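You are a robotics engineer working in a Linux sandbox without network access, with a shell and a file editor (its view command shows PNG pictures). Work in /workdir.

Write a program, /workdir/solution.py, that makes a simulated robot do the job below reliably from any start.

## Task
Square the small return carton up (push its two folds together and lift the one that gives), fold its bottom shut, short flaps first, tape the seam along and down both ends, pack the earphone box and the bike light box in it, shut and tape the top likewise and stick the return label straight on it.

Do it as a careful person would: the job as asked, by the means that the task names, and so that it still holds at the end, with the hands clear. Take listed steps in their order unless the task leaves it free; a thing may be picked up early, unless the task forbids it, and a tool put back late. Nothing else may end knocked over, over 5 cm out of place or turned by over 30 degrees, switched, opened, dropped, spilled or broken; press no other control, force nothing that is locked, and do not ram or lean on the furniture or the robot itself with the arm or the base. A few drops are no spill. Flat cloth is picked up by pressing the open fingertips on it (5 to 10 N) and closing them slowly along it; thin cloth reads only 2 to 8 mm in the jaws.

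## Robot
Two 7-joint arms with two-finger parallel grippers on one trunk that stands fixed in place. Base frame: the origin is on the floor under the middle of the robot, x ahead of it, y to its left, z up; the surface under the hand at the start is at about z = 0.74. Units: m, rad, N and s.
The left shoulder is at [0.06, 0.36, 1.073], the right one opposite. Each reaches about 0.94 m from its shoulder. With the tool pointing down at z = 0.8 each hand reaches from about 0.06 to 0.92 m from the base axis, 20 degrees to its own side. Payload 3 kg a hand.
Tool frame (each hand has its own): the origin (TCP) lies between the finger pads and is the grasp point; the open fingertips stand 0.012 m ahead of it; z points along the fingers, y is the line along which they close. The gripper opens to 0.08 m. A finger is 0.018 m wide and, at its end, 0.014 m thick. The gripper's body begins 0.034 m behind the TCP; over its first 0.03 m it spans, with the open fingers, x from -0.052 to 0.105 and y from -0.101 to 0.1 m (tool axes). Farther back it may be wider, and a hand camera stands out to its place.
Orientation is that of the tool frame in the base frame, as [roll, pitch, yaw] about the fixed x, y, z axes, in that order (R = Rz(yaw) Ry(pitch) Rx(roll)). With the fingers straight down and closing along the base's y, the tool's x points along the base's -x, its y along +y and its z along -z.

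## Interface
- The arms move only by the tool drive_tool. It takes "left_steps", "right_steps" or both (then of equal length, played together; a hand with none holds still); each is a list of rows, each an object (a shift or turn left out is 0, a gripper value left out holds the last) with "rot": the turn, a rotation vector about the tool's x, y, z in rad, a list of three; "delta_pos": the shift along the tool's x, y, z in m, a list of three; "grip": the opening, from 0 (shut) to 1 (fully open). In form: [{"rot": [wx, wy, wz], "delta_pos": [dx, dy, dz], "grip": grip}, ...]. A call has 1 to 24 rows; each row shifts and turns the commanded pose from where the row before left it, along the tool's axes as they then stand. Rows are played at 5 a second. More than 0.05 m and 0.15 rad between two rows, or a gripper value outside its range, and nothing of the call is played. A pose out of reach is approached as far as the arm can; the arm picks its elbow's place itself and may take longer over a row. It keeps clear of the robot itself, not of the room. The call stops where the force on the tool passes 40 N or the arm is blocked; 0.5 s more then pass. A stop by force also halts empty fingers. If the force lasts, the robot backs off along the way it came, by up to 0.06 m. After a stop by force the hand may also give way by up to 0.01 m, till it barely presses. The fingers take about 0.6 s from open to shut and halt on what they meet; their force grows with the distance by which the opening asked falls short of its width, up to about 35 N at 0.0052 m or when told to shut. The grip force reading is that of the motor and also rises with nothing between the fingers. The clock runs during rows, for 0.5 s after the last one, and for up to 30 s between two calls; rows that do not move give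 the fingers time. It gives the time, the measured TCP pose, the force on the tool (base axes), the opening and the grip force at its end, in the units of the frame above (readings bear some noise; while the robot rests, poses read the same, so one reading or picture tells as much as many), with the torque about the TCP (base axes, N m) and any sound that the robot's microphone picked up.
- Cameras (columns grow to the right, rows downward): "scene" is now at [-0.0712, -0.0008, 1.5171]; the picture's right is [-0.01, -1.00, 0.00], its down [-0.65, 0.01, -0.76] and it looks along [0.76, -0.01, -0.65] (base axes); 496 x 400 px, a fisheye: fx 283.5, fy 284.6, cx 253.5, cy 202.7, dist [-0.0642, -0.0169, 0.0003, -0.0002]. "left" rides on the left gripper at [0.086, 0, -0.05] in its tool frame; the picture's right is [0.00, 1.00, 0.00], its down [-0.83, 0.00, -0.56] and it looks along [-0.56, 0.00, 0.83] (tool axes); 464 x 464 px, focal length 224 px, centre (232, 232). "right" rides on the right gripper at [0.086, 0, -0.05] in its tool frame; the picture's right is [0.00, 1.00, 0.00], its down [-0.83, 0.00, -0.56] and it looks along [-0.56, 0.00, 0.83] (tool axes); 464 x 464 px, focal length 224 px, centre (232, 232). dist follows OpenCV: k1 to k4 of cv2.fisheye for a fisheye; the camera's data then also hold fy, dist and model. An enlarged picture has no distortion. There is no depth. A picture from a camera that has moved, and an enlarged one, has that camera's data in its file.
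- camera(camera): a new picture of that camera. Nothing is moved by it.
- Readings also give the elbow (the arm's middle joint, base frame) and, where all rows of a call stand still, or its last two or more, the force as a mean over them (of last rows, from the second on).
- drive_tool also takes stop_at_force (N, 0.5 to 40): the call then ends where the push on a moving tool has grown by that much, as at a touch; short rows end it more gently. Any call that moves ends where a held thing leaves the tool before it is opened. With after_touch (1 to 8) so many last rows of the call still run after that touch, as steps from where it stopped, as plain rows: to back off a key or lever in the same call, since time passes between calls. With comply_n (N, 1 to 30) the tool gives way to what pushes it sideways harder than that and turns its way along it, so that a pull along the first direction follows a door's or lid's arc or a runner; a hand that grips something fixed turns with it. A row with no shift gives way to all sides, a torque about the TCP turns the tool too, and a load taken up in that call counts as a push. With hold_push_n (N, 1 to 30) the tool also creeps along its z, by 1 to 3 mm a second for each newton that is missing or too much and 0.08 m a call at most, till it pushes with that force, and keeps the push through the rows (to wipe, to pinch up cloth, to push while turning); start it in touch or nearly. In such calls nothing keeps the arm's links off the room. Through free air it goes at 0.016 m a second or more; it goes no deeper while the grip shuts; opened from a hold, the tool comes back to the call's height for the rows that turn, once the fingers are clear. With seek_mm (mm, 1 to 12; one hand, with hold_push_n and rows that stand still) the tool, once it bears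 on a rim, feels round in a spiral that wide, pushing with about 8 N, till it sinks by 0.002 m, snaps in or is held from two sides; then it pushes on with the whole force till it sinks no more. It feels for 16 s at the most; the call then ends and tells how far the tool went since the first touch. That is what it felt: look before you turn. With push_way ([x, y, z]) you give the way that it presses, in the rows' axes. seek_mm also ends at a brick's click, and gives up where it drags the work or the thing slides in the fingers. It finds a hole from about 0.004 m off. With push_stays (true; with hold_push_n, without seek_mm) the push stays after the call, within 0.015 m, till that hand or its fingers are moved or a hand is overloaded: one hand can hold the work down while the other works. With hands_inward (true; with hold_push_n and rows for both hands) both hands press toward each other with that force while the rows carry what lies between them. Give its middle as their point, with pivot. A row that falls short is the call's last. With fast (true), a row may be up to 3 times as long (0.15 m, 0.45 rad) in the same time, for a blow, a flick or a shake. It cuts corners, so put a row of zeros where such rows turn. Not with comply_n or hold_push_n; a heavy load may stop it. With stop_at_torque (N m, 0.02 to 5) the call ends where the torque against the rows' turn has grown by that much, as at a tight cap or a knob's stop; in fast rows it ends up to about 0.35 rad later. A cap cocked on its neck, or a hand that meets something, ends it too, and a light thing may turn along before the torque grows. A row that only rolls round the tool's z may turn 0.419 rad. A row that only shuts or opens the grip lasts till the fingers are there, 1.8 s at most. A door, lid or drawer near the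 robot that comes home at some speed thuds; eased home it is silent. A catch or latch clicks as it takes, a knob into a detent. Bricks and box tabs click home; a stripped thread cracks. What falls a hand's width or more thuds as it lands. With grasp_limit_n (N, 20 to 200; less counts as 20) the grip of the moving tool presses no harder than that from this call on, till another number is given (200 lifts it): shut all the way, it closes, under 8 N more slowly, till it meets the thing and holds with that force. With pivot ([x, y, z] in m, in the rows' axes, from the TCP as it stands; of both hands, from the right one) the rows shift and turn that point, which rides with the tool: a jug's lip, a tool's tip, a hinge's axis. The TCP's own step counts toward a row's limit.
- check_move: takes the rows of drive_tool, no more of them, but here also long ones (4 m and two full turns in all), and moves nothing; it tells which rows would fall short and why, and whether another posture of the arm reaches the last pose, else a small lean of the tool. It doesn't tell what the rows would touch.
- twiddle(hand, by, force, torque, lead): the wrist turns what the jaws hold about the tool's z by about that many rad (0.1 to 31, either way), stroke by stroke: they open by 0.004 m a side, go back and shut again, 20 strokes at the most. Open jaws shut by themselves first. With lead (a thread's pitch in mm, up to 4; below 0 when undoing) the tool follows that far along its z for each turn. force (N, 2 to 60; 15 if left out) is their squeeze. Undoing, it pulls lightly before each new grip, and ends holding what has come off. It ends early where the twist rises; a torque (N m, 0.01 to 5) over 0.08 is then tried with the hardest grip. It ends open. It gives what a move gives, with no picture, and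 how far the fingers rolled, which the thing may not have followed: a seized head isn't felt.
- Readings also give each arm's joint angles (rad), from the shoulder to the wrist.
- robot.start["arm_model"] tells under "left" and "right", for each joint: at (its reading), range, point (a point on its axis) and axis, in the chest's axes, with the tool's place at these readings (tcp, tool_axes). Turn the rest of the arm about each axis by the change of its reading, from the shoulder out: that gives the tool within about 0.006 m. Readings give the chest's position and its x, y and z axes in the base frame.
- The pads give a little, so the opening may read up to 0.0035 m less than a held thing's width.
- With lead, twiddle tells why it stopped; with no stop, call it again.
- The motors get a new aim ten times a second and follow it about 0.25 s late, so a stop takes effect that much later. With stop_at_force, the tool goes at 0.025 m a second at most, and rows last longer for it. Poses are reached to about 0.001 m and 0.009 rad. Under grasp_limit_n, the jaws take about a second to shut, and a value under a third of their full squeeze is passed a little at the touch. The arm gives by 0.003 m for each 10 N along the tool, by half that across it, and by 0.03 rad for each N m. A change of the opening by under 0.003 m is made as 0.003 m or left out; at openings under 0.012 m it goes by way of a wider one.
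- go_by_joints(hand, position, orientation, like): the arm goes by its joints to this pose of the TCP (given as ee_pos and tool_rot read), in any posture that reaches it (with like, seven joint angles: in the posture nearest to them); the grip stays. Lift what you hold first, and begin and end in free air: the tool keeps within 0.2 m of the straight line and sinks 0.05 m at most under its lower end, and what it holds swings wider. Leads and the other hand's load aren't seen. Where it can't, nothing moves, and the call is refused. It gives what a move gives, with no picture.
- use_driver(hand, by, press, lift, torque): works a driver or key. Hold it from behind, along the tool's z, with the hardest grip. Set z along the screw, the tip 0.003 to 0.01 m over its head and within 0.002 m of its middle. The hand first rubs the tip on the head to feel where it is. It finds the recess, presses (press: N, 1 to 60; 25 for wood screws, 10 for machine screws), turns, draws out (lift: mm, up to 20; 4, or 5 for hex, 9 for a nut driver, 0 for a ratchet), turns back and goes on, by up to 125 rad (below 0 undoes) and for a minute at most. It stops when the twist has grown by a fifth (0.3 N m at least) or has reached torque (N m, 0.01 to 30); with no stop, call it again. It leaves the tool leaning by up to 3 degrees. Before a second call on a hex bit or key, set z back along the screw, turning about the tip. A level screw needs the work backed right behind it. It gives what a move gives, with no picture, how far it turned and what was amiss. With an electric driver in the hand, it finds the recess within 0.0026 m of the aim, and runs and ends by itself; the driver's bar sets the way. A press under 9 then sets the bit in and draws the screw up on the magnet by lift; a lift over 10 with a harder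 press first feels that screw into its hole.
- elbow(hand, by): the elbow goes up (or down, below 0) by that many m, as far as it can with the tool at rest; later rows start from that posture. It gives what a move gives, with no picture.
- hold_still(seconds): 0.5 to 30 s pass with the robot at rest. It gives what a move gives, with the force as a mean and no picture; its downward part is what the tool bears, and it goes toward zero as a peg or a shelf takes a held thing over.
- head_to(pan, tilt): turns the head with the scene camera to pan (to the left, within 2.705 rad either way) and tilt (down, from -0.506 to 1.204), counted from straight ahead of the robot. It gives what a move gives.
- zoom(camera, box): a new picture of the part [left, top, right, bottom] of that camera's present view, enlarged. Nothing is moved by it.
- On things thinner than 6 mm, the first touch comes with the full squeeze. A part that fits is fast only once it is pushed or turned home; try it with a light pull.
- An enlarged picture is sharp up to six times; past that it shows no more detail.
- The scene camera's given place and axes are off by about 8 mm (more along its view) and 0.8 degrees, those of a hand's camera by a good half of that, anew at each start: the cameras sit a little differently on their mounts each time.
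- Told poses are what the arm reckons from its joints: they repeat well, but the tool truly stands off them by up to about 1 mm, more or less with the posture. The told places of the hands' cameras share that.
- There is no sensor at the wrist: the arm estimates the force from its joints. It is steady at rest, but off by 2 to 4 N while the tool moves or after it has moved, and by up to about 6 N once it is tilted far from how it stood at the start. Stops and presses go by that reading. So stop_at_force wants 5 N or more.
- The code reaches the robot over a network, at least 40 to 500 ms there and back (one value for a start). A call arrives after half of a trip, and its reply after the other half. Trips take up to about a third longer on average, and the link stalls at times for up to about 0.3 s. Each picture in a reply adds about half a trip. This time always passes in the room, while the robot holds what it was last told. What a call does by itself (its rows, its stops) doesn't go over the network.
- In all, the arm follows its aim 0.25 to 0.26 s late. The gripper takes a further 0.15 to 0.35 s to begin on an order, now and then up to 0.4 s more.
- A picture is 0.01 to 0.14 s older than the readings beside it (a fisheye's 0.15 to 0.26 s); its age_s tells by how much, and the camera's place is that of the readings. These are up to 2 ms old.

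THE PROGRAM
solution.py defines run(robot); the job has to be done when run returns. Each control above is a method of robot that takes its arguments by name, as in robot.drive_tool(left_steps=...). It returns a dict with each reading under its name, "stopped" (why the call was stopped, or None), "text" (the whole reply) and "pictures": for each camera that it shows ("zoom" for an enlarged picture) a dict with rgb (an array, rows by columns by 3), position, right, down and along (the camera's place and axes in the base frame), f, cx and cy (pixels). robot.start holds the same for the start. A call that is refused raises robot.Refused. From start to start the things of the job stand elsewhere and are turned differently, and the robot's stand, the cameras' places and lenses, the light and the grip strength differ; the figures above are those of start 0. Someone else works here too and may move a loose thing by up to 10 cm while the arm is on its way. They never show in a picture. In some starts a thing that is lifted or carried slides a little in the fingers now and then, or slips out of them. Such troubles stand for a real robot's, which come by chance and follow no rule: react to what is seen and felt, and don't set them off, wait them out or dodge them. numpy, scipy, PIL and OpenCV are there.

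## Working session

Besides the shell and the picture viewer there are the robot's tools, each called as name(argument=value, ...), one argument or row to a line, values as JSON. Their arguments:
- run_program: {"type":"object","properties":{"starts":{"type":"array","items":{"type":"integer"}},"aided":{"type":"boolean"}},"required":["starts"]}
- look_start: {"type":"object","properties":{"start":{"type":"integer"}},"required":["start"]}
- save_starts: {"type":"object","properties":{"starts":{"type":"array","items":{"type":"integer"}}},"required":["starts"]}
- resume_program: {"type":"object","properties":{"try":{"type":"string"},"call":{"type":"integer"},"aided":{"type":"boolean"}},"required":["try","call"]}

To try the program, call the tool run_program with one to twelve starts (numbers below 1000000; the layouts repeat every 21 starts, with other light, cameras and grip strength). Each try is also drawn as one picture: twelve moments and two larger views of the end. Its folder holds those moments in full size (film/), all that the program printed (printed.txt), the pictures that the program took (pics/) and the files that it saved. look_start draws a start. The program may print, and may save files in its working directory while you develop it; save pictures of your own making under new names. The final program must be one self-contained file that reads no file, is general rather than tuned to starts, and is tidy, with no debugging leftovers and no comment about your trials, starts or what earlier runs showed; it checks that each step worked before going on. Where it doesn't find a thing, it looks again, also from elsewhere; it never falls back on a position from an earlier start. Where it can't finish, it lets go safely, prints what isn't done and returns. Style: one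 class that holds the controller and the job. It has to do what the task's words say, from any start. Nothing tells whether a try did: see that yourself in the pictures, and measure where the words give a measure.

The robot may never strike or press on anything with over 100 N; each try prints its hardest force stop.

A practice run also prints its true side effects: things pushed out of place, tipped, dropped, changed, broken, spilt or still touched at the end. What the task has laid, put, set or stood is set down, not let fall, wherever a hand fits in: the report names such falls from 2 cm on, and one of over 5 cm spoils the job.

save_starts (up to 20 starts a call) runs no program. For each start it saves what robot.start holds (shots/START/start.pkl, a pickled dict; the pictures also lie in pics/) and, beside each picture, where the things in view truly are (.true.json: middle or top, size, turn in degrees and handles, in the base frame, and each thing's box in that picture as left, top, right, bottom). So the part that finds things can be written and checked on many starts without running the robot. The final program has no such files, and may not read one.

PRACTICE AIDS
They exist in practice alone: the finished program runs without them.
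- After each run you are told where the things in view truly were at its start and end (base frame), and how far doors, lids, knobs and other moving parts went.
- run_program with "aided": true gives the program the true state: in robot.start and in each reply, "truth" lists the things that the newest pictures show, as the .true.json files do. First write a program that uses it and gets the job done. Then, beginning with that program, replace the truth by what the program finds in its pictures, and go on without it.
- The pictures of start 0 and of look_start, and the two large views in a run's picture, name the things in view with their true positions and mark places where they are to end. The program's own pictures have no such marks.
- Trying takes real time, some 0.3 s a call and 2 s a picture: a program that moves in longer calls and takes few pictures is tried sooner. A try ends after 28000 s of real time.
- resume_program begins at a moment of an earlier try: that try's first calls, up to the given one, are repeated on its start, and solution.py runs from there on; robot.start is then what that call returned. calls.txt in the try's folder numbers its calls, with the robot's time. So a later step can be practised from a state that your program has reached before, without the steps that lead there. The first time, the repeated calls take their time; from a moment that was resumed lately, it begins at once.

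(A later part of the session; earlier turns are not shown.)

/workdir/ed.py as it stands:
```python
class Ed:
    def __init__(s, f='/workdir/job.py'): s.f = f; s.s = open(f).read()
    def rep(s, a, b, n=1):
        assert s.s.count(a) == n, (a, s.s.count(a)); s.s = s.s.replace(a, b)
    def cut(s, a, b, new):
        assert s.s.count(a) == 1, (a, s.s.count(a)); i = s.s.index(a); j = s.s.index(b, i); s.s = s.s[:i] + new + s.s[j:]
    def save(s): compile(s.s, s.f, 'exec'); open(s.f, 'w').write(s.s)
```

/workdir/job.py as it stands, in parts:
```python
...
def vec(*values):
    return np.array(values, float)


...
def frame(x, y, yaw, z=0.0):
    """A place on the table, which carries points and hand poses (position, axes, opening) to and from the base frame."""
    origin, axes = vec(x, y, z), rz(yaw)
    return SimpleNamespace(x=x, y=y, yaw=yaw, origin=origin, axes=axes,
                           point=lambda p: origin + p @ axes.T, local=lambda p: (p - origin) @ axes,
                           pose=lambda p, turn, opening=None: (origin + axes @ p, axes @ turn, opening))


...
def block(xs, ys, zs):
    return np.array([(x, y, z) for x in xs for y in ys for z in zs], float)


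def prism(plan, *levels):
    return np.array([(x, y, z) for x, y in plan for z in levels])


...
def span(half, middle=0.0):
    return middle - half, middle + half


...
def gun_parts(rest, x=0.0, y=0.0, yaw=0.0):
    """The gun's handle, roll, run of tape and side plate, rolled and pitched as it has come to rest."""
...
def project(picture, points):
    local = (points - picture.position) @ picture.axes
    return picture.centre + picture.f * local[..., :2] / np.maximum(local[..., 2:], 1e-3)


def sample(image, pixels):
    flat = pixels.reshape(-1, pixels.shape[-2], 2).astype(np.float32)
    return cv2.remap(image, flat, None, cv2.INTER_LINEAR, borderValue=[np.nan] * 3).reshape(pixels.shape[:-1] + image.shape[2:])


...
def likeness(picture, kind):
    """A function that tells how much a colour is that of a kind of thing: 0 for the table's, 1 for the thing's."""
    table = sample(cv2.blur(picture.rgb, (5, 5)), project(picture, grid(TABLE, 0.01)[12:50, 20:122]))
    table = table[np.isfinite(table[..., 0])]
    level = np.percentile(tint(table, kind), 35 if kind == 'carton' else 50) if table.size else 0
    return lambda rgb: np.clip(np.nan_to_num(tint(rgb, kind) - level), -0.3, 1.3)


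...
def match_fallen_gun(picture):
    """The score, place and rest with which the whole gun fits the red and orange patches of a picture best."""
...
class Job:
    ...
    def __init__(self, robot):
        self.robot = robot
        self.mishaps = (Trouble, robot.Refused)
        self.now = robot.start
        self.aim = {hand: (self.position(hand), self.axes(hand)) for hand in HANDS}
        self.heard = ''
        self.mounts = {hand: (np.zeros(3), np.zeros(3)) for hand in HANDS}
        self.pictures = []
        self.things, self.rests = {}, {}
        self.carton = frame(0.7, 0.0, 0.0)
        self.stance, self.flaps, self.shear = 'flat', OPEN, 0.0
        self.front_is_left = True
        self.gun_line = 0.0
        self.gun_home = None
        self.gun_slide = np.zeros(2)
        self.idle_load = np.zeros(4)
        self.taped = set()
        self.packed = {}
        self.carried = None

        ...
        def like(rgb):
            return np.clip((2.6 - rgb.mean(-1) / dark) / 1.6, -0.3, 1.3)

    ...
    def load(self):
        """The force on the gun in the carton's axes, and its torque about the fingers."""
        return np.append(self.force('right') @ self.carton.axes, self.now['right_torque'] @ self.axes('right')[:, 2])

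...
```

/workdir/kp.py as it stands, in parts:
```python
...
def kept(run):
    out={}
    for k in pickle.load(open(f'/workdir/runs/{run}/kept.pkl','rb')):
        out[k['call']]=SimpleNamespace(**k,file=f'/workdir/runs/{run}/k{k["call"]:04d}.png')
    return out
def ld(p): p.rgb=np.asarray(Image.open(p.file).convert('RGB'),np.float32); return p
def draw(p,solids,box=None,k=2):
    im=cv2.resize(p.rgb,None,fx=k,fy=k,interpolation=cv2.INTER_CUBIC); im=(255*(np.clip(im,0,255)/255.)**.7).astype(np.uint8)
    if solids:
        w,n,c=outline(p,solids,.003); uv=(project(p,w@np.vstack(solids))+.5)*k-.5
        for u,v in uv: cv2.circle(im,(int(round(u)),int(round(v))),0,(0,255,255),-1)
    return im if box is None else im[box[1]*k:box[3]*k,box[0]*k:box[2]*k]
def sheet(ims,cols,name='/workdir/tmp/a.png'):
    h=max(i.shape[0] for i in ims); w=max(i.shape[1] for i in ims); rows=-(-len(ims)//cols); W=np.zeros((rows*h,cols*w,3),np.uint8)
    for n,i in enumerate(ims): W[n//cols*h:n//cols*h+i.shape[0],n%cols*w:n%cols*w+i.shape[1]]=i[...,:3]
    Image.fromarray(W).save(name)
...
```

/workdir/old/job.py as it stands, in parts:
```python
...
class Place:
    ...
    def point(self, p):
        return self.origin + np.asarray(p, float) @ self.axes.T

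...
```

```bash
cd /workdir && cat kp.py; for s in 1 3 13; do echo == $s; sed -n '/DROP/,$p' runs/074_start$s/log.txt | grep -v "match \|> park\|> view_c\|> search" | sed -E "s/\{'name.*'centre'/centre/; s/'size'[^]]*\],//" | cut -c1-200 | head -34; done
```

```text
# offline access to pictures kept by dev runs
import sys; sys.path.insert(0,'/workdir')
from job import *
import pickle, glob, re, os
from PIL import Image
np.set_printoptions(precision=1,suppress=True,linewidth=200)
def kept(run):
    out={}
    for k in pickle.load(open(f'/workdir/runs/{run}/kept.pkl','rb')):
        out[k['call']]=SimpleNamespace(**k,file=f'/workdir/runs/{run}/k{k["call"]:04d}.png')
    return out
def ld(p): p.rgb=np.asarray(Image.open(p.file).convert('RGB'),np.float32); return p
def draw(p,solids,box=None,k=2):
    im=cv2.resize(p.rgb,None,fx=k,fy=k,interpolation=cv2.INTER_CUBIC); im=(255*(np.clip(im,0,255)/255.)**.7).astype(np.uint8)
    if solids:
        w,n,c=outline(p,solids,.003); uv=(project(p,w@np.vstack(solids))+.5)*k-.5
        for u,v in uv: cv2.circle(im,(int(round(u)),int(round(v))),0,(0,255,255),-1)
    return im if box is None else im[box[1]*k:box[3]*k,box[0]*k:box[2]*k]
def sheet(ims,cols,name='/workdir/tmp/a.png'):
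    h=max(i.shape[0] for i in ims); w=max(i.shape[1] for i in ims); rows=-(-len(ims)//cols); W=np.zeros((rows*h,cols*w,3),np.uint8)
    for n,i in enumerate(ims): W[n//cols*h:n//cols*h+i.shape[0],n%cols*w:n%cols*w+i.shape[1]]=i[...,:3]
    Image.fromarray(W).save(name)
def sees(run):
    for l in open(f'/workdir/runs/{run}/log.txt'):
        m=re.match(r'\[\d+ #(\d+)\] see ([a-z ]+) ([\d.-]+) ([\d.-]+)(?: \S+)?: \((\S+) (\S+) (\S+)\) d\[\s*(\S+)\s+(\S+?)\s*\] (\S+)',l)
        if m: g=m.groups(); yield int(g[0]),g[1],vec(float(g[4])+float(g[7])/1e3,float(g[5])+float(g[8])/1e3,float(g[6])+float(g[9]))
== 1
DROP 5
[371 #180] see tape gun 0.99 0.18 back: (0.858 -0.008 55.8)
   LANDED 180 1 on its back 0.858 0.144 56 None
[376 #184] found carton: (0.622 0.079 -10.5) | bb=50 fb=51 lb=88.7 lw=87.5 rb=88.7 | d[-1.1 -1.1] -0.4
[381 #188] see tape gun 0.97 0.16 back: (0.859 -0.009 55.3)
  > draw_gun_nearer  #188
   !! 191 right hand out of reach, approached as far as the arm can: row 7 (row 7: the arm is stretched; short by 0.005 m and 0.0 rad)
[392 #191] gun pressed: l e[-0.4  0.1  0.2] F[1. 0. 1.] w80.0 r e[0. 0. 0.] F[-1. -3.  8.] w60.1
[396 #192] gun drawn: l e[-0.4  0.3  0.2] F[1. 1. 1.] w80.0 r e[4.8 2.5 9.6] F[ 7.  4. 21.] w60.1
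[404 #196] see tape gun 0.77 0.12 False: (0.859 -0.009 55.3) d[-186.1 -122. ] 35.7 tilt 176 z 0.767
[407 #198] see tape gun 0.67 0.17 False: (0.859 -0.009 55.3) d[-186.1 -122. ] 35.7 tilt 176 z 0.767
[410 #200] see tape gun 0.88 0.33 back: (0.679 -0.130 0.9) d[-5.8 -1.4] 0.1 tilt 176 z 0.767
  > turn_gun_over  #201
[422 #204] gun gripped by its end: l e[-0.   0.4  0. ] F[ 1. -0.  1.] w80.0 r e[-0.3 -0.3 -5. ] F[-2.  0. -1.] w22.0 grip 17.3 0.1
   !! 205 right hand out of reach, approached as far as the arm can: row 16 (row 16: the arm is stretched; short by 0.004 m and 0.035 rad)
   !! MISHAP the right hand cannot reach its aim ['turn_gun_over', 'go', 'move']
   !! 210 right hand out of reach, approached as far as the arm can: row 1 (row 1: the arm is stretched; short by 0.016 m and 0.0 rad)
[439 #213] see tape gun 1.34 0.12 rim: (0.875 -0.117 203.9)
  > topple_gun  #213
   !! 214 right hand out of reach, approached as far as the arm can: row 9 (row 9: the arm is stretched; short by 0.005 m and 0.017 rad)
   !! MISHAP the right hand cannot reach its aim ['topple_gun', 'go', 'move']
   !! 216 right hand out of reach, approached as far as the arm can: row 1 (row 1: the arm is stretched; short by 0.011 m and 0.0 rad)
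[450 #219] see tape gun 1.32 0.11 rim: (0.876 -0.116 203.9)
  > topple_gun  #219
   !! 220 right hand out of reach, approached as far as the arm can: row 9 (row 9: the arm is stretched; short by 0.006 m and 0.017 rad)
   !! MISHAP the right hand cannot reach its aim ['topple_gun', 'go', 'move']
   !! 222 right hand out of reach, approached as far as the arm can: row 1 (row 1: the arm is stretched; short by 0.015 m and 0.0 rad)
[461 #225] see tape gun 1.31 0.12 rim: (0.876 -0.117 203.8)
  > topple_gun  #225
   !! 226 right hand out of reach, approached as far as the arm can: row 9 (row 9: the arm is stretched; short by 0.005 m and 0.017 rad)
   !! MISHAP the right hand cannot reach its aim ['topple_gun', 'go', 'move']
   !! 228 right hand out of reach, approached as far as the arm can: row 1 (row 1: the arm is stretched; short by 0.011 m and 0.0 rad)
[473 #231] see tape gun 1.32 0.13 rim: (0.876 -0.116 203.8)
  > topple_gun  #231
== 3
DROP 3
   !! 209 heard: thud
[427 #218] see tape gun 0.33 0.17 False: (0.718 -0.235 1.7)
[430 #220] see tape gun 1.16 0.15 rim: (0.666 -0.048 257.8) d[ 27.9 -10.6] -1.8 tilt 90 z 0.789
   LANDED 221 1 on its rim 0.666 0.186 258 centre: [0.694, -0.059, 0.789],  'yaw': -104.0, 'tilt': 90, 'foot_top_z': [0.676, 0.903], 'handles': [[0.716, 0.032, 0.772]], 'call': 220}
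[440 #228] found carton: (0.695 0.187 45.2) | bb=50.6 fb=51.1 lb=87.2 lw=89.7 rb=87.2 | d[-2.3 -0.4] -0.6
[445 #232] see tape gun 0.32 0.12 False: (0.666 -0.048 257.8)
[448 #234] see tape gun 1.17 0.15 rim: (0.666 -0.048 257.8) d[ 28.1 -10.9] -1.8 tilt 90 z 0.789
  > topple_gun  #235
[471 #243] see tape gun 1.10 0.11 rim: (0.627 -0.028 240.8)
  > topple_gun  #243
[491 #250] see tape gun 0.91 0.23 rim: (0.590 0.007 221.8)
  > topple_gun  #250
[510 #257] see tape gun 1.12 0.27 rim: (0.572 0.041 202.8)
  > topple_gun  #257
[528 #264] see tape gun 1.20 0.21 rim: (0.569 0.078 185.1)
  > topple_gun  #264
[545 #271] see tape gun 0.46 0.76 flat: (0.521 0.118 258.5)
  > slide_gun  #271
   !! 274 stopped in row 5 (right hand): the force on the tool passed its limit at 62 N (the readings are from after the stop); the commanded pose is now the measured one
   !! MISHAP stopped in row 5 (right hand): the force on the tool passed its limit at 62 N (the readings are from after the stop); the commanded pose is now the measured one ['slide_gun', 'grip_gun', 
   !! 279 right hand out of reach, approached as far as the arm can: row 3 (row 3: the arm would meet the other arm; short by 0.02 m and 0.0 rad)
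[570 #282] see tape gun 0.40 0.83 flat: (0.521 0.117 259.8) d[ 47.4 -25.8] -5.8 tilt 90 z 0.789
  > slide_gun  #282
   !! 283 right hand out of reach, approached as far as the arm can: row 17 (row 17: the arm would meet the other arm; short by 0.02 m and 0.087 rad)
   !! MISHAP the right hand cannot reach its aim ['slide_gun', 'grip_gun', 'find_gun', 'approach', 'hover', 'go', 'move']
   !! 285 right hand out of reach, approached as far as the arm can: row 2 (row 2: the arm would meet the other arm; short by 0.009 m and 0.0 rad)
[582 #288] see tape gun 0.47 0.84 flat: (0.521 0.118 259.3) d[ 47.4 -26.9] -5.3 tilt 90 z 0.789
STUCK
== 13
DROP 4
   !! 178 heard: thud
[369 #187] see tape gun 1.13 0.17 back: (0.971 -0.065 80.7)
   LANDED 187 1 on its back 0.971 0.155 81 None
[374 #191] found carton: (0.628 0.015 -15.3) | bb=49.1 fb=49.7 lb=88.7 lw=87.5 rb=88.7 | d[0.7 0.1] -0.4
[378 #195] see tape gun 1.07 0.16 back: (0.976 -0.065 81.0)
  > draw_gun_nearer  #195
[389 #198] gun pressed: l e[-0.1  0.1  0.6] F[ 0.  0. -1.] w80.1 r e[0.7 1.7 8.3] F[-3. -1. 13.] w60.1
[397 #200] gun drawn: l e[0.4 0.  0.4] F[-1.  0. -1.] w80.1 r e[1.3 0.8 4.5] F[2. 1. 7.] w60.5
[404 #204] see tape gun 0.87 0.36 back: (0.686 -0.210 6.0) d[-4.9 -3.7] 0.0 tilt 176 z 0.767
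  > turn_gun_over  #204
[412 #207] gun gripped by its end: l e[ 0.3 -0.1  0.3] F[-0.  1.  0.] w80.1 r e[-0.3 -0.3 -0.3] F[-2.  0.  1.] w22.0 grip 18.5 0.0
   !! 208 right hand out of reach, approached as far as the arm can: row 18 (row 18: the arm is stretched; short by 0.007 m and 0.052 rad)
[417 #208] gun hangs: l e[ 0.3 -0.1  0.2] F[-0.  1. -1.] w80.1 r e[0. 0. 0.] F[-1. -0. -3.] w22.0
[425 #210] gun turned over: l e[ 0.2 -0.1  0.3] F[ 1. -0.  0.] w80.1 r e[-3.2 -0.7  3.1] F[-0. -0.  0.] w22.0
[433 #215] see tape gun 0.58 1.00 flat: (0.706 -0.177 0.2)
  > slide_carton  #215
   !! 217 stopped in row 5 (left hand): the force on the tool passed its limit at 51 N (the readings are from after the stop); the commanded pose is now the measured one
   !! MISHAP stopped in row 5 (left hand): the force on the tool passed its limit at 51 N (the readings are from after the stop); the commanded pose is now the measured one ['slide_carton', 'both', 'm
[455 #230] found carton: (0.637 0.068 2.7) | bb=49 fb=50.7 lb=88.7 lw=87.5 rb=88.7 | d[0.6 1.7] -1.0
[461 #233] see tape gun 0.58 0.98 flat: (0.705 -0.177 0.2)
  > slide_gun  #233
[465 #235] see tape gun 0.68 1.00 flat: (0.706 -0.179 0.5) d[0.9 0.1] -0.5 tilt 0 z 0.769
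[469 #237] gun gripped: l e[ 0.2  0.1 -0.1] F[-1.  0. -0.] w80.1 r e[ 0.1 -0.3  0.4] F[-1.  0.  1.] w22.0 grip 31.3 0.0
   !! 238 stopped in row 17 (right hand): the force on the tool passed its limit at 41 N (the readings are from after the stop); the commanded pose is now the measured one
   !! MISHAP stopped in row 17 (right hand): the force on the tool passed its limit at 41 N (the readings are from after the stop); the commanded pose is now the measured one ['slide_gun', 'go', 'move
[487 #246] see tape gun 0.58 0.94 flat: (0.822 -0.205 1.0)
  > slide_gun  #246
[491 #248] see tape gun 0.64 1.00 flat: (0.824 -0.208 1.5) d[ 0.8 -0.3] -0.5 tilt 0 z 0.769
   !! 249 stopped in row 8 (right hand): the force on the tool passed its limit at 40 N (the readings are from after the stop); the commanded pose is now the measured one
   !! MISHAP stopped in row 8 (right hand): the force on the tool passed its limit at 40 N (the readings are from after the stop); the commanded pose is now the measured one ['slide_gun', 'grip_gun', 
[502 #254] see tape gun 0.58 0.94 flat: (0.823 -0.204 1.2)
  > slide_gun  #254
[506 #256] see tape gun 0.65 1.00 flat: (0.824 -0.207 1.5) d[ 0.5 -0.5] -0.5 tilt 0 z 0.769
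```

```bash
cd /workdir && grep -A22 "^### 21[67] " runs/074_start13/text.txt | grep "###\|left_ee_pos\|left_ft\|left_torque\|left_joint\|stopped\|right_ee_pos\|right_ft" | cut -c1-200; cat > tmp/v1.py <<'EOF'
import sys; sys.path.insert(0,'/workdir')
from kp import *
ims=[]
for run,calls in (('074_start1',(180,196,198,213)),('074_start3',(220,271))):
    K=kept(run)
    for c in calls:
        p=ld(K[c]); s,pl,rest=match_fallen_gun(p); print(run,c,round(s,2),np.round(pl,3).tolist(),rest)
        uv=project(p,vec(pl[0],pl[1],.77)).astype(int); u,v=np.clip(uv,90,374)
        ims.append(draw(p,gun_parts(rest,*pl)[:3],(u-90,v-90,u+90,v+90),2))
sheet(ims,3)
EOF
python3 tmp/v1.py; python3 - <<'EOF'
import json,glob,sys
sys.path.insert(0,'/workdir')
from job import *
import re
for s in range(20):
    fs=sorted(glob.glob(f'/workdir/runs/06[2-8]_start{s}/after_survey.pkl'))
    if not fs: continue
    import pickle; st=pickle.load(open(fs[-1],'rb')); g=st['things']['tape gun']; l=frame(*st['things']['label'])
    F=l.point(block((-0.05,0.093),span(0.059),(0,))); k=F[:,1].argmax()
    print(s,'gun',np.round(g[:3],2),'line %.3f'%st['gun_line'],'feeder top x %.2f dy %.3f'%(F[k,0],F[k,1]-st['gun_line']),'x %.2f..%.2f'%(F[:,0].min(),F[:,0].max()),'work dy %.2f'%(np.clip(st['gun_line']+.22,0,.09)-st['gun_line']))
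EOF
```

```text
### 216 drive_tool {'left_steps': 10, 'right_steps': 10} 
left_ee_pos: [0.6561, 0.1153, 0.9995]
left_ft_force: [-2.5, -0.6, -0.3]
left_torque: [0.21, -0.61, -0.01]
left_joint angles: [0.218, 0.351, 0.147, 1.796, 0.148, 0.986, -1.567]
right_ee_pos: [0.5988, -0.0854, 0.9997]
right_ft_force: [-0.6, -0.2, 0.2]
### 217 drive_tool {'left_steps': 5, 'right_steps': 5} 
left_ee_pos: [0.6574, 0.1133, 0.9266]
left_ft_force: [-1.6, -1.2, 5.2]
left_torque: [0.07, -0.16, 0.14]
left_joint angles: [0.216, 0.454, 0.154, 1.841, 0.141, 0.84, -1.58]
right_ee_pos: [0.5981, -0.0862, 0.9076]
right_ft_force: [0.0, 0.9, 0.6]
074_start1 180 0.99 [0.858, -0.008, 55.838] on its back
074_start1 196 0.77 [0.678, -0.129, 1.562] on its back
074_start1 198 0.67 [0.675, -0.13, 362.326] on its back
074_start1 213 1.34 [0.875, -0.117, 203.889] on its rim
074_start3 220 1.16 [0.666, -0.048, 257.842] on its rim
074_start3 271 1.32 [0.575, 0.122, 166.403] on its rim
0 gun [ 0.73 -0.35 -6.03] line -0.321 feeder top x 0.67 dy -0.124 x 0.64..0.81 work dy 0.32
1 gun [ 0.8  -0.15 -9.74] line -0.153 feeder top x 0.61 dy -0.099 x 0.57..0.74 work dy 0.22
2 gun [ 0.7  -0.26 11.63] line -0.256 feeder top x 0.69 dy -0.138 x 0.67..0.83 work dy 0.26
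3 gun [ 0.72 -0.26  0.92] line -0.234 feeder top x 0.83 dy -0.130 x 0.69..0.83 work dy 0.23
4 gun [ 0.74 -0.13 -5.34] line -0.128 feeder top x 0.78 dy -0.139 x 0.65..0.83 work dy 0.22
5 gun [ 0.75 -0.18  7.48] line -0.176 feeder top x 0.82 dy -0.127 x 0.74..0.93 work dy 0.22
6 gun [ 0.71 -0.24 10.29] line -0.233 feeder top x 0.67 dy -0.141 x 0.55..0.74 work dy 0.23
7 gun [ 0.72 -0.21  0.6 ] line -0.183 feeder top x 0.83 dy -0.130 x 0.69..0.83 work dy 0.22
8 gun [ 0.76 -0.28  7.26] line -0.285 feeder top x 0.86 dy -0.166 x 0.72..0.88 work dy 0.28
9 gun [ 0.72 -0.31  0.6 ] line -0.285 feeder top x 0.83 dy -0.130 x 0.69..0.83 work dy 0.29
10 gun [ 0.76 -0.25  4.92] line -0.251 feeder top x 0.83 dy -0.158 x 0.69..0.86 work dy 0.25
11 gun [ 0.72 -0.21  0.07] line -0.210 feeder top x 0.70 dy -0.131 x 0.65..0.83 work dy 0.22
12 gun [ 0.72 -0.21  0.78] line -0.183 feeder top x 0.83 dy -0.130 x 0.69..0.83 work dy 0.22
13 gun [ 0.88 -0.22  1.26] line -0.217 feeder top x 0.76 dy -0.088 x 0.63..0.80 work dy 0.22
14 gun [ 0.77 -0.21  0.48] line -0.184 feeder top x 0.88 dy -0.129 x 0.74..0.88 work dy 0.22
15 gun [ 0.81 -0.19 10.56] line -0.189 feeder top x 0.72 dy -0.148 x 0.70..0.86 work dy 0.22
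16 gun [ 0.75 -0.32 -3.97] line -0.312 feeder top x 0.72 dy -0.129 x 0.57..0.73 work dy 0.31
17 gun [ 0.83 -0.22 -5.63] line -0.216 feeder top x 0.63 dy -0.154 x 0.60..0.77 work dy 0.22
18 gun [ 0.79 -0.29  5.87] line -0.268 feeder top x 0.66 dy -0.127 x 0.64..0.80 work dy 0.27
19 gun [ 0.72 -0.26  0.79] line -0.234 feeder top x 0.83 dy -0.129 x 0.69..0.83 work dy 0.23
```

View /workdir/tmp/a.png

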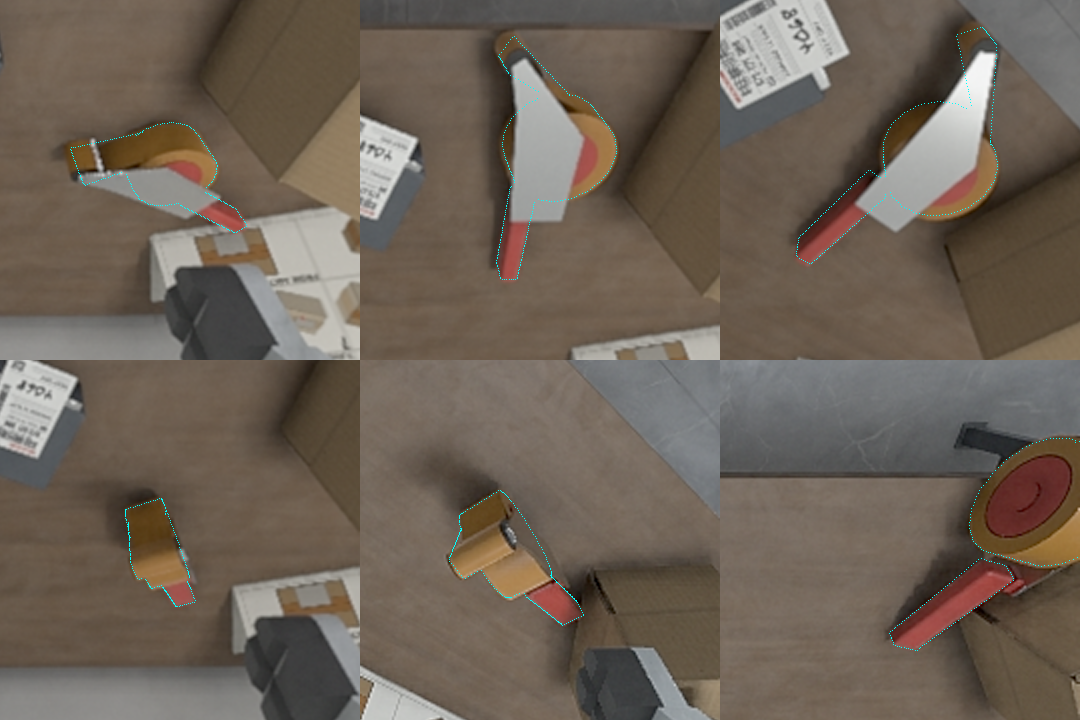

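```bash
cd /workdir && cat > tmp/v2.py <<'EOF'
import sys; sys.path.insert(0,'/workdir')
from kp import *
ims=[]
for run,calls in (('074_start1',(196,198,200)),('074_start13',(204,))):
    K=kept(run)
    for c in calls:
        p=ld(K[c]); s,pl,rest=match_fallen_gun(p)
        P=gun_parts(rest,*pl)[3]; L=np.array([(-0.043, -0.035,1), (-0.043, 0.021,1), (0.065, 0.021,1), (0.143, -0.05,1)])
        A=np.linalg.lstsq(L,P,rcond=None)[0]
        xs,ys=np.meshgrid(np.arange(-.08,.18,.0005),np.arange(-.07,.07,.0005))
        pts=np.dstack([xs,ys,np.ones_like(xs)])@A
        im=np.nan_to_num(sample(p.rgb,project(p,pts))); like=likeness(p,'whole gun')(im)
        im=(255*(im/255)**.7).astype(np.uint8).copy()
        cv2.polylines(im,[((L[:,:2]-[-.08,-.07])/.0005).astype(np.int32)],True,(0,255,255))
        ims+= [im,np.dstack([(np.clip(like,0,1)*200+55*(like>.5)).astype(np.uint8)]*3)]
sheet(ims,2)
EOF
python3 tmp/v2.py; cat tmp/g3.py
```

```text
import sys; sys.path.insert(0,"/workdir")
from kp import *
import time
np.set_printoptions(precision=3)
def red(p):
    kind='tape gun'; shape, level, period, _ = model(kind)
    guesses = spots([p], kind, shape, level, period); best=max(guesses)
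    rivals = [best, max((score, guess) for score, guess in guesses if abs(wrap(guess[2] - best[1][2], period)) > 60)]
    views, reaches = [(p, likeness(p, kind), shape)], (0.018, 0.012, 0.008, 0.005, 0.004, 0.003)
    return max(score+fit(views, guess, (0.02, 0.02, 10), reaches, 0.008)[1] for score, guess in rivals)
for run,cs in (('068_start9',(15,220,222,224,226,231,233,235,237,362,367,369,371,397)),('065_start3',(275,277,279,281)),('064_start15',(319,321,323,325)),('063_start10',(40,42,45,47)),('063_start13',(40,42,44)),('063_start16',(47,49)),('063_start8',(40,))):
    K=kept(run)
    for c in cs:
        p=ld(K[c]); r=red(p); t=time.time()
        if 0: p.rgb[cover(p,carton_shape(p.stance,p.flaps)(*p.carton))>0]=128
        sc,pl,rest=match_fallen_gun(p); tr=p.truth.get('red tape gun')
        print(run,c,p.hand[0],'red %.2f | %.2f'%(r,sc),rest,np.array(pl),'%.1fs'%(time.time()-t),tr and (tr['centre'],tr['yaw'],tr['tilt']))
```

View /workdir/tmp/a.png

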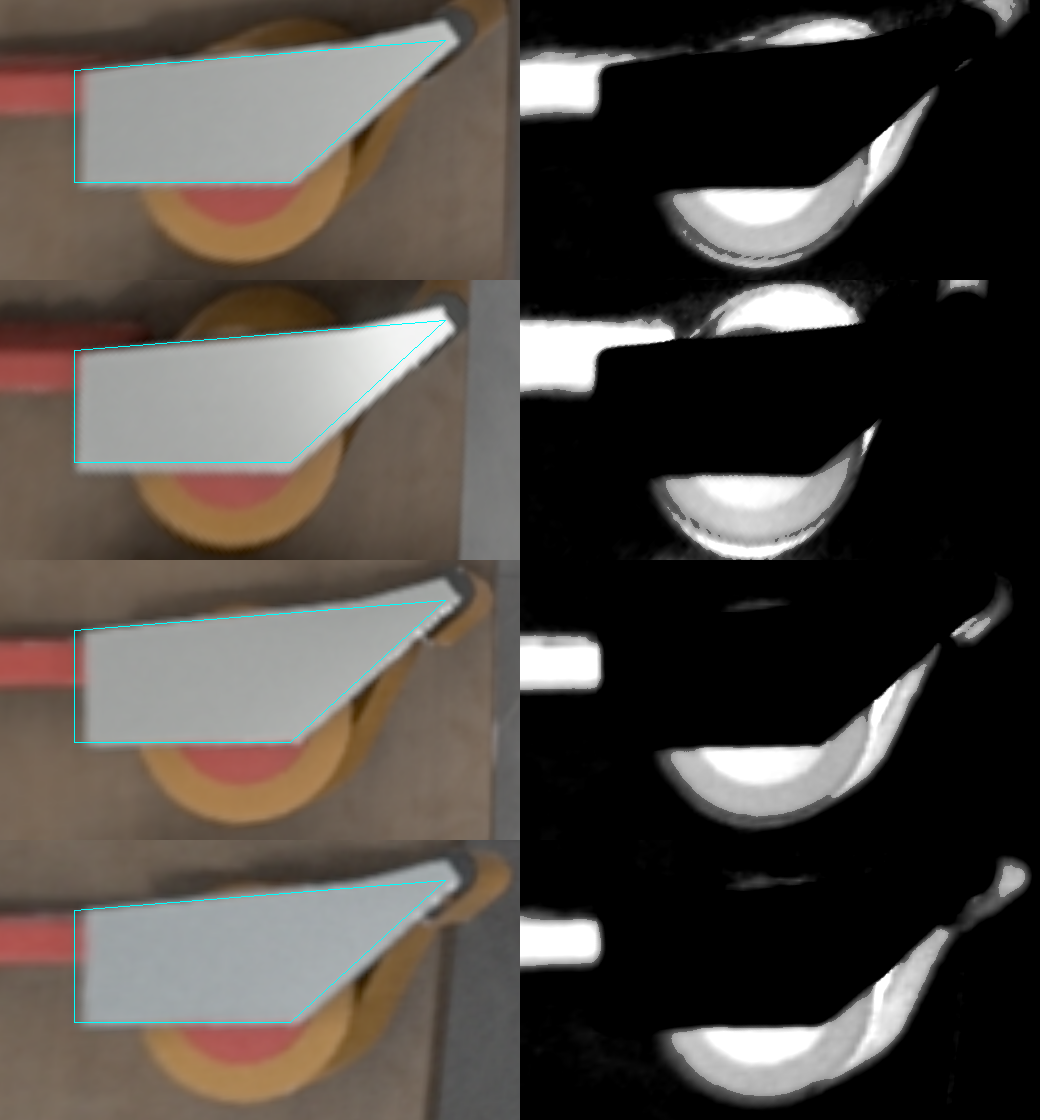

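```bash
cd /workdir && cat > tmp/e1.py <<'EOF'
import sys; sys.path.insert(0,'/workdir')
from ed import Ed
e=Ed()
e.rep("prism([(-0.043, -0.035), (-0.043, 0.021), (0.065, 0.021), (0.143, -0.05)], 0.0)]","prism([(-0.04, -0.037), (-0.04, 0.024), (0.07, 0.024), (0.16, -0.058)], 0.0)]")
e.rep("cv2.connectedComponents((like(rgb) > 0.5).astype(np.uint8))","cv2.connectedComponents((like(rgb) > 0.4).astype(np.uint8))")
e.rep("return np.sum(mask & seen) / (np.sum(mask | seen) + 1)","return np.count_nonzero(patches[mask]) / (np.sum(mask | seen) + 1)")
e.save()
EOF
python3 tmp/e1.py; sed -i "s/for run,cs in ((/for run,cs in (('074_start1',(180,196,198,200,213)),('074_start3',(218,220,232,243,250,271,282)),('074_start13',(187,204,215)),(/" tmp/g3.py; python3 tmp/g3.py
```

```text
074_start1 180 r red 0.46 | 1.10 on its back [ 0.857 -0.009 55.872] 0.4s None
074_start1 196 r red 0.36 | 1.01 on its back [ 0.678 -0.129  1.567] 0.4s ([0.673, -0.131, 0.767], -179.0, 176)
074_start1 198 r red 0.43 | 0.95 on its back [ 0.675 -0.13   2.351] 0.4s ([0.673, -0.131, 0.767], -179.0, 176)
074_start1 200 r red 0.53 | 1.05 on its back [ 0.679 -0.13   0.855] 0.4s ([0.673, -0.131, 0.767], -179.0, 176)
074_start1 213 r red 0.28 | 1.38 on its rim [  0.875  -0.117 203.907] 0.4s None
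074_start3 218 r red 0.44 | 1.22 on its rim [  0.667  -0.049 257.498] 0.4s None
074_start3 220 r red 0.40 | 1.25 on its rim [  0.666  -0.048 257.777] 0.4s ([0.694, -0.059, 0.789], -104.0, 90)
074_start3 232 r red 0.38 | 1.23 on its rim [  0.667  -0.049 257.54 ] 0.5s None
074_start3 243 r red 0.37 | 1.20 on its rim [  0.627  -0.028 240.816] 0.4s None
074_start3 250 r red 0.55 | 1.04 on its rim [  0.59    0.007 221.831] 0.4s None
074_start3 271 r red 1.22 | 1.30 on its rim [  0.575   0.122 166.406] 0.4s None
074_start3 282 r red 0.99 | 1.31 on its rim [  0.575   0.122 166.541] 0.4s ([0.568, 0.091, 0.789], 164.0, 90)
074_start13 187 r red 0.54 | 1.17 on its back [ 0.971 -0.065 80.661] 0.4s None
074_start13 204 r red 0.54 | 1.04 on its back [ 0.686 -0.21   5.958] 0.4s ([0.681, -0.214, 0.767], -174.0, 176)
074_start13 215 r red 1.58 | 1.35 flat [  0.707  -0.177 360.298] 0.4s None
068_start9 15 r red 1.64 | 1.37 flat [  0.72   -0.311 360.305] 0.4s None
068_start9 220 r red 0.46 | 1.21 on its back [ 0.822 -0.193 50.542] 0.4s None
068_start9 222 r red 0.51 | 1.14 on its back [ 0.823 -0.193 50.336] 0.4s ([0.819, -0.199, 0.767], -129.0, 176)
068_start9 224 r red 0.52 | 1.19 on its back [ 0.826 -0.197 50.32 ] 0.4s None
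068_start9 226 r red 0.49 | 1.22 on its back [ 0.825 -0.196 50.025] 0.4s ([0.822, -0.2, 0.767], -129.0, 174)
068_start9 231 l red 0.17 | 0.68 on its edge [  0.698  -0.15  172.011] 0.4s None
068_start9 233 l red 0.58 | 0.41 on its rim [  0.873  -0.06  117.651] 0.4s None
068_start9 235 l red 0.53 | 0.73 on its rim [  0.667  -0.074 345.797] 0.4s None
068_start9 237 l red 0.01 | 0.00 on its edge [  0.   0. 348.] 0.2s None
068_start9 362 r red 0.58 | 1.17 on its back [ 0.908 -0.226 56.803] 0.4s None
068_start9 367 r red 0.58 | 1.21 on its back [ 0.908 -0.227 59.359] 0.4s ([0.904, -0.232, 0.767], -120.0, 175)
068_start9 369 r red 0.51 | 1.20 on its back [ 0.907 -0.226 59.75 ] 0.4s ([0.905, -0.232, 0.768], -120.0, 174)
068_start9 371 r red 0.48 | 1.18 on its back [ 0.912 -0.228 59.966] 0.4s ([0.904, -0.231, 0.767], -119.0, 176)
068_start9 397 r red 0.52 | 1.19 on its back [ 0.92  -0.229 63.816] 0.4s ([0.915, -0.232, 0.767], -115.0, 176)
065_start3 275 r red 0.63 | 1.06 on its back [ 0.986 -0.129 90.92 ] 0.4s None
065_start3 277 r red 0.54 | 1.27 on its back [ 0.985 -0.129 91.835] 0.4s None
065_start3 279 r red 0.50 | 1.19 on its back [ 0.987 -0.128 91.266] 0.4s None
065_start3 281 r red 0.54 | 1.23 on its back [ 0.987 -0.129 91.142] 0.4s None
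064_start15 319 r red 0.45 | 1.16 on its back [ 0.878 -0.114 48.546] 0.4s None
064_start15 321 r red 0.50 | 1.12 on its back [ 0.88  -0.115 48.393] 0.4s None
064_start15 323 r red 0.48 | 1.15 on its back [ 0.88  -0.117 48.525] 0.4s None
064_start15 325 r red 0.49 | 1.19 on its back [ 0.881 -0.117 48.162] 0.4s None
063_start10 40 r red 0.50 | 1.23 on its rim [  0.833  -0.177 180.146] 0.4s None
063_start10 42 r red 0.65 | 1.18 on its rim [  0.83   -0.175 179.85 ] 0.4s ([0.825, -0.209, 0.789], 179.0, 90)
063_start10 45 r red 0.49 | 1.24 on its rim [  0.833  -0.177 180.248] 0.4s None
063_start10 47 r red 0.62 | 1.19 on its rim [  0.83   -0.175 180.03 ] 0.4s ([0.825, -0.209, 0.789], 179.0, 90)
063_start13 40 r red 0.68 | 1.16 on its rim [  0.683  -0.139 164.322] 0.4s ([0.673, -0.171, 0.789], 163.0, 90)
063_start13 42 r red 0.64 | 1.16 on its rim [  0.683  -0.139 164.383] 0.4s ([0.673, -0.171, 0.789], 163.0, 90)
063_start13 44 r red 0.26 | 0.58 on its back [  0.734  -0.117 117.822] 0.4s ([0.678, -0.168, 0.789], 162.0, 90)
063_start16 47 r red 0.72 | 1.02 on its rim [  0.583  -0.111 184.369] 0.4s ([0.581, -0.142, 0.792], -178.0, 90)
063_start16 49 r red 0.70 | 1.04 on its rim [  0.583  -0.111 184.382] 0.4s ([0.581, -0.142, 0.792], -178.0, 90)
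063_start8 40 r red 0.42 | 1.17 on its back [ 0.831 -0.333 19.39 ] 0.4s None
```

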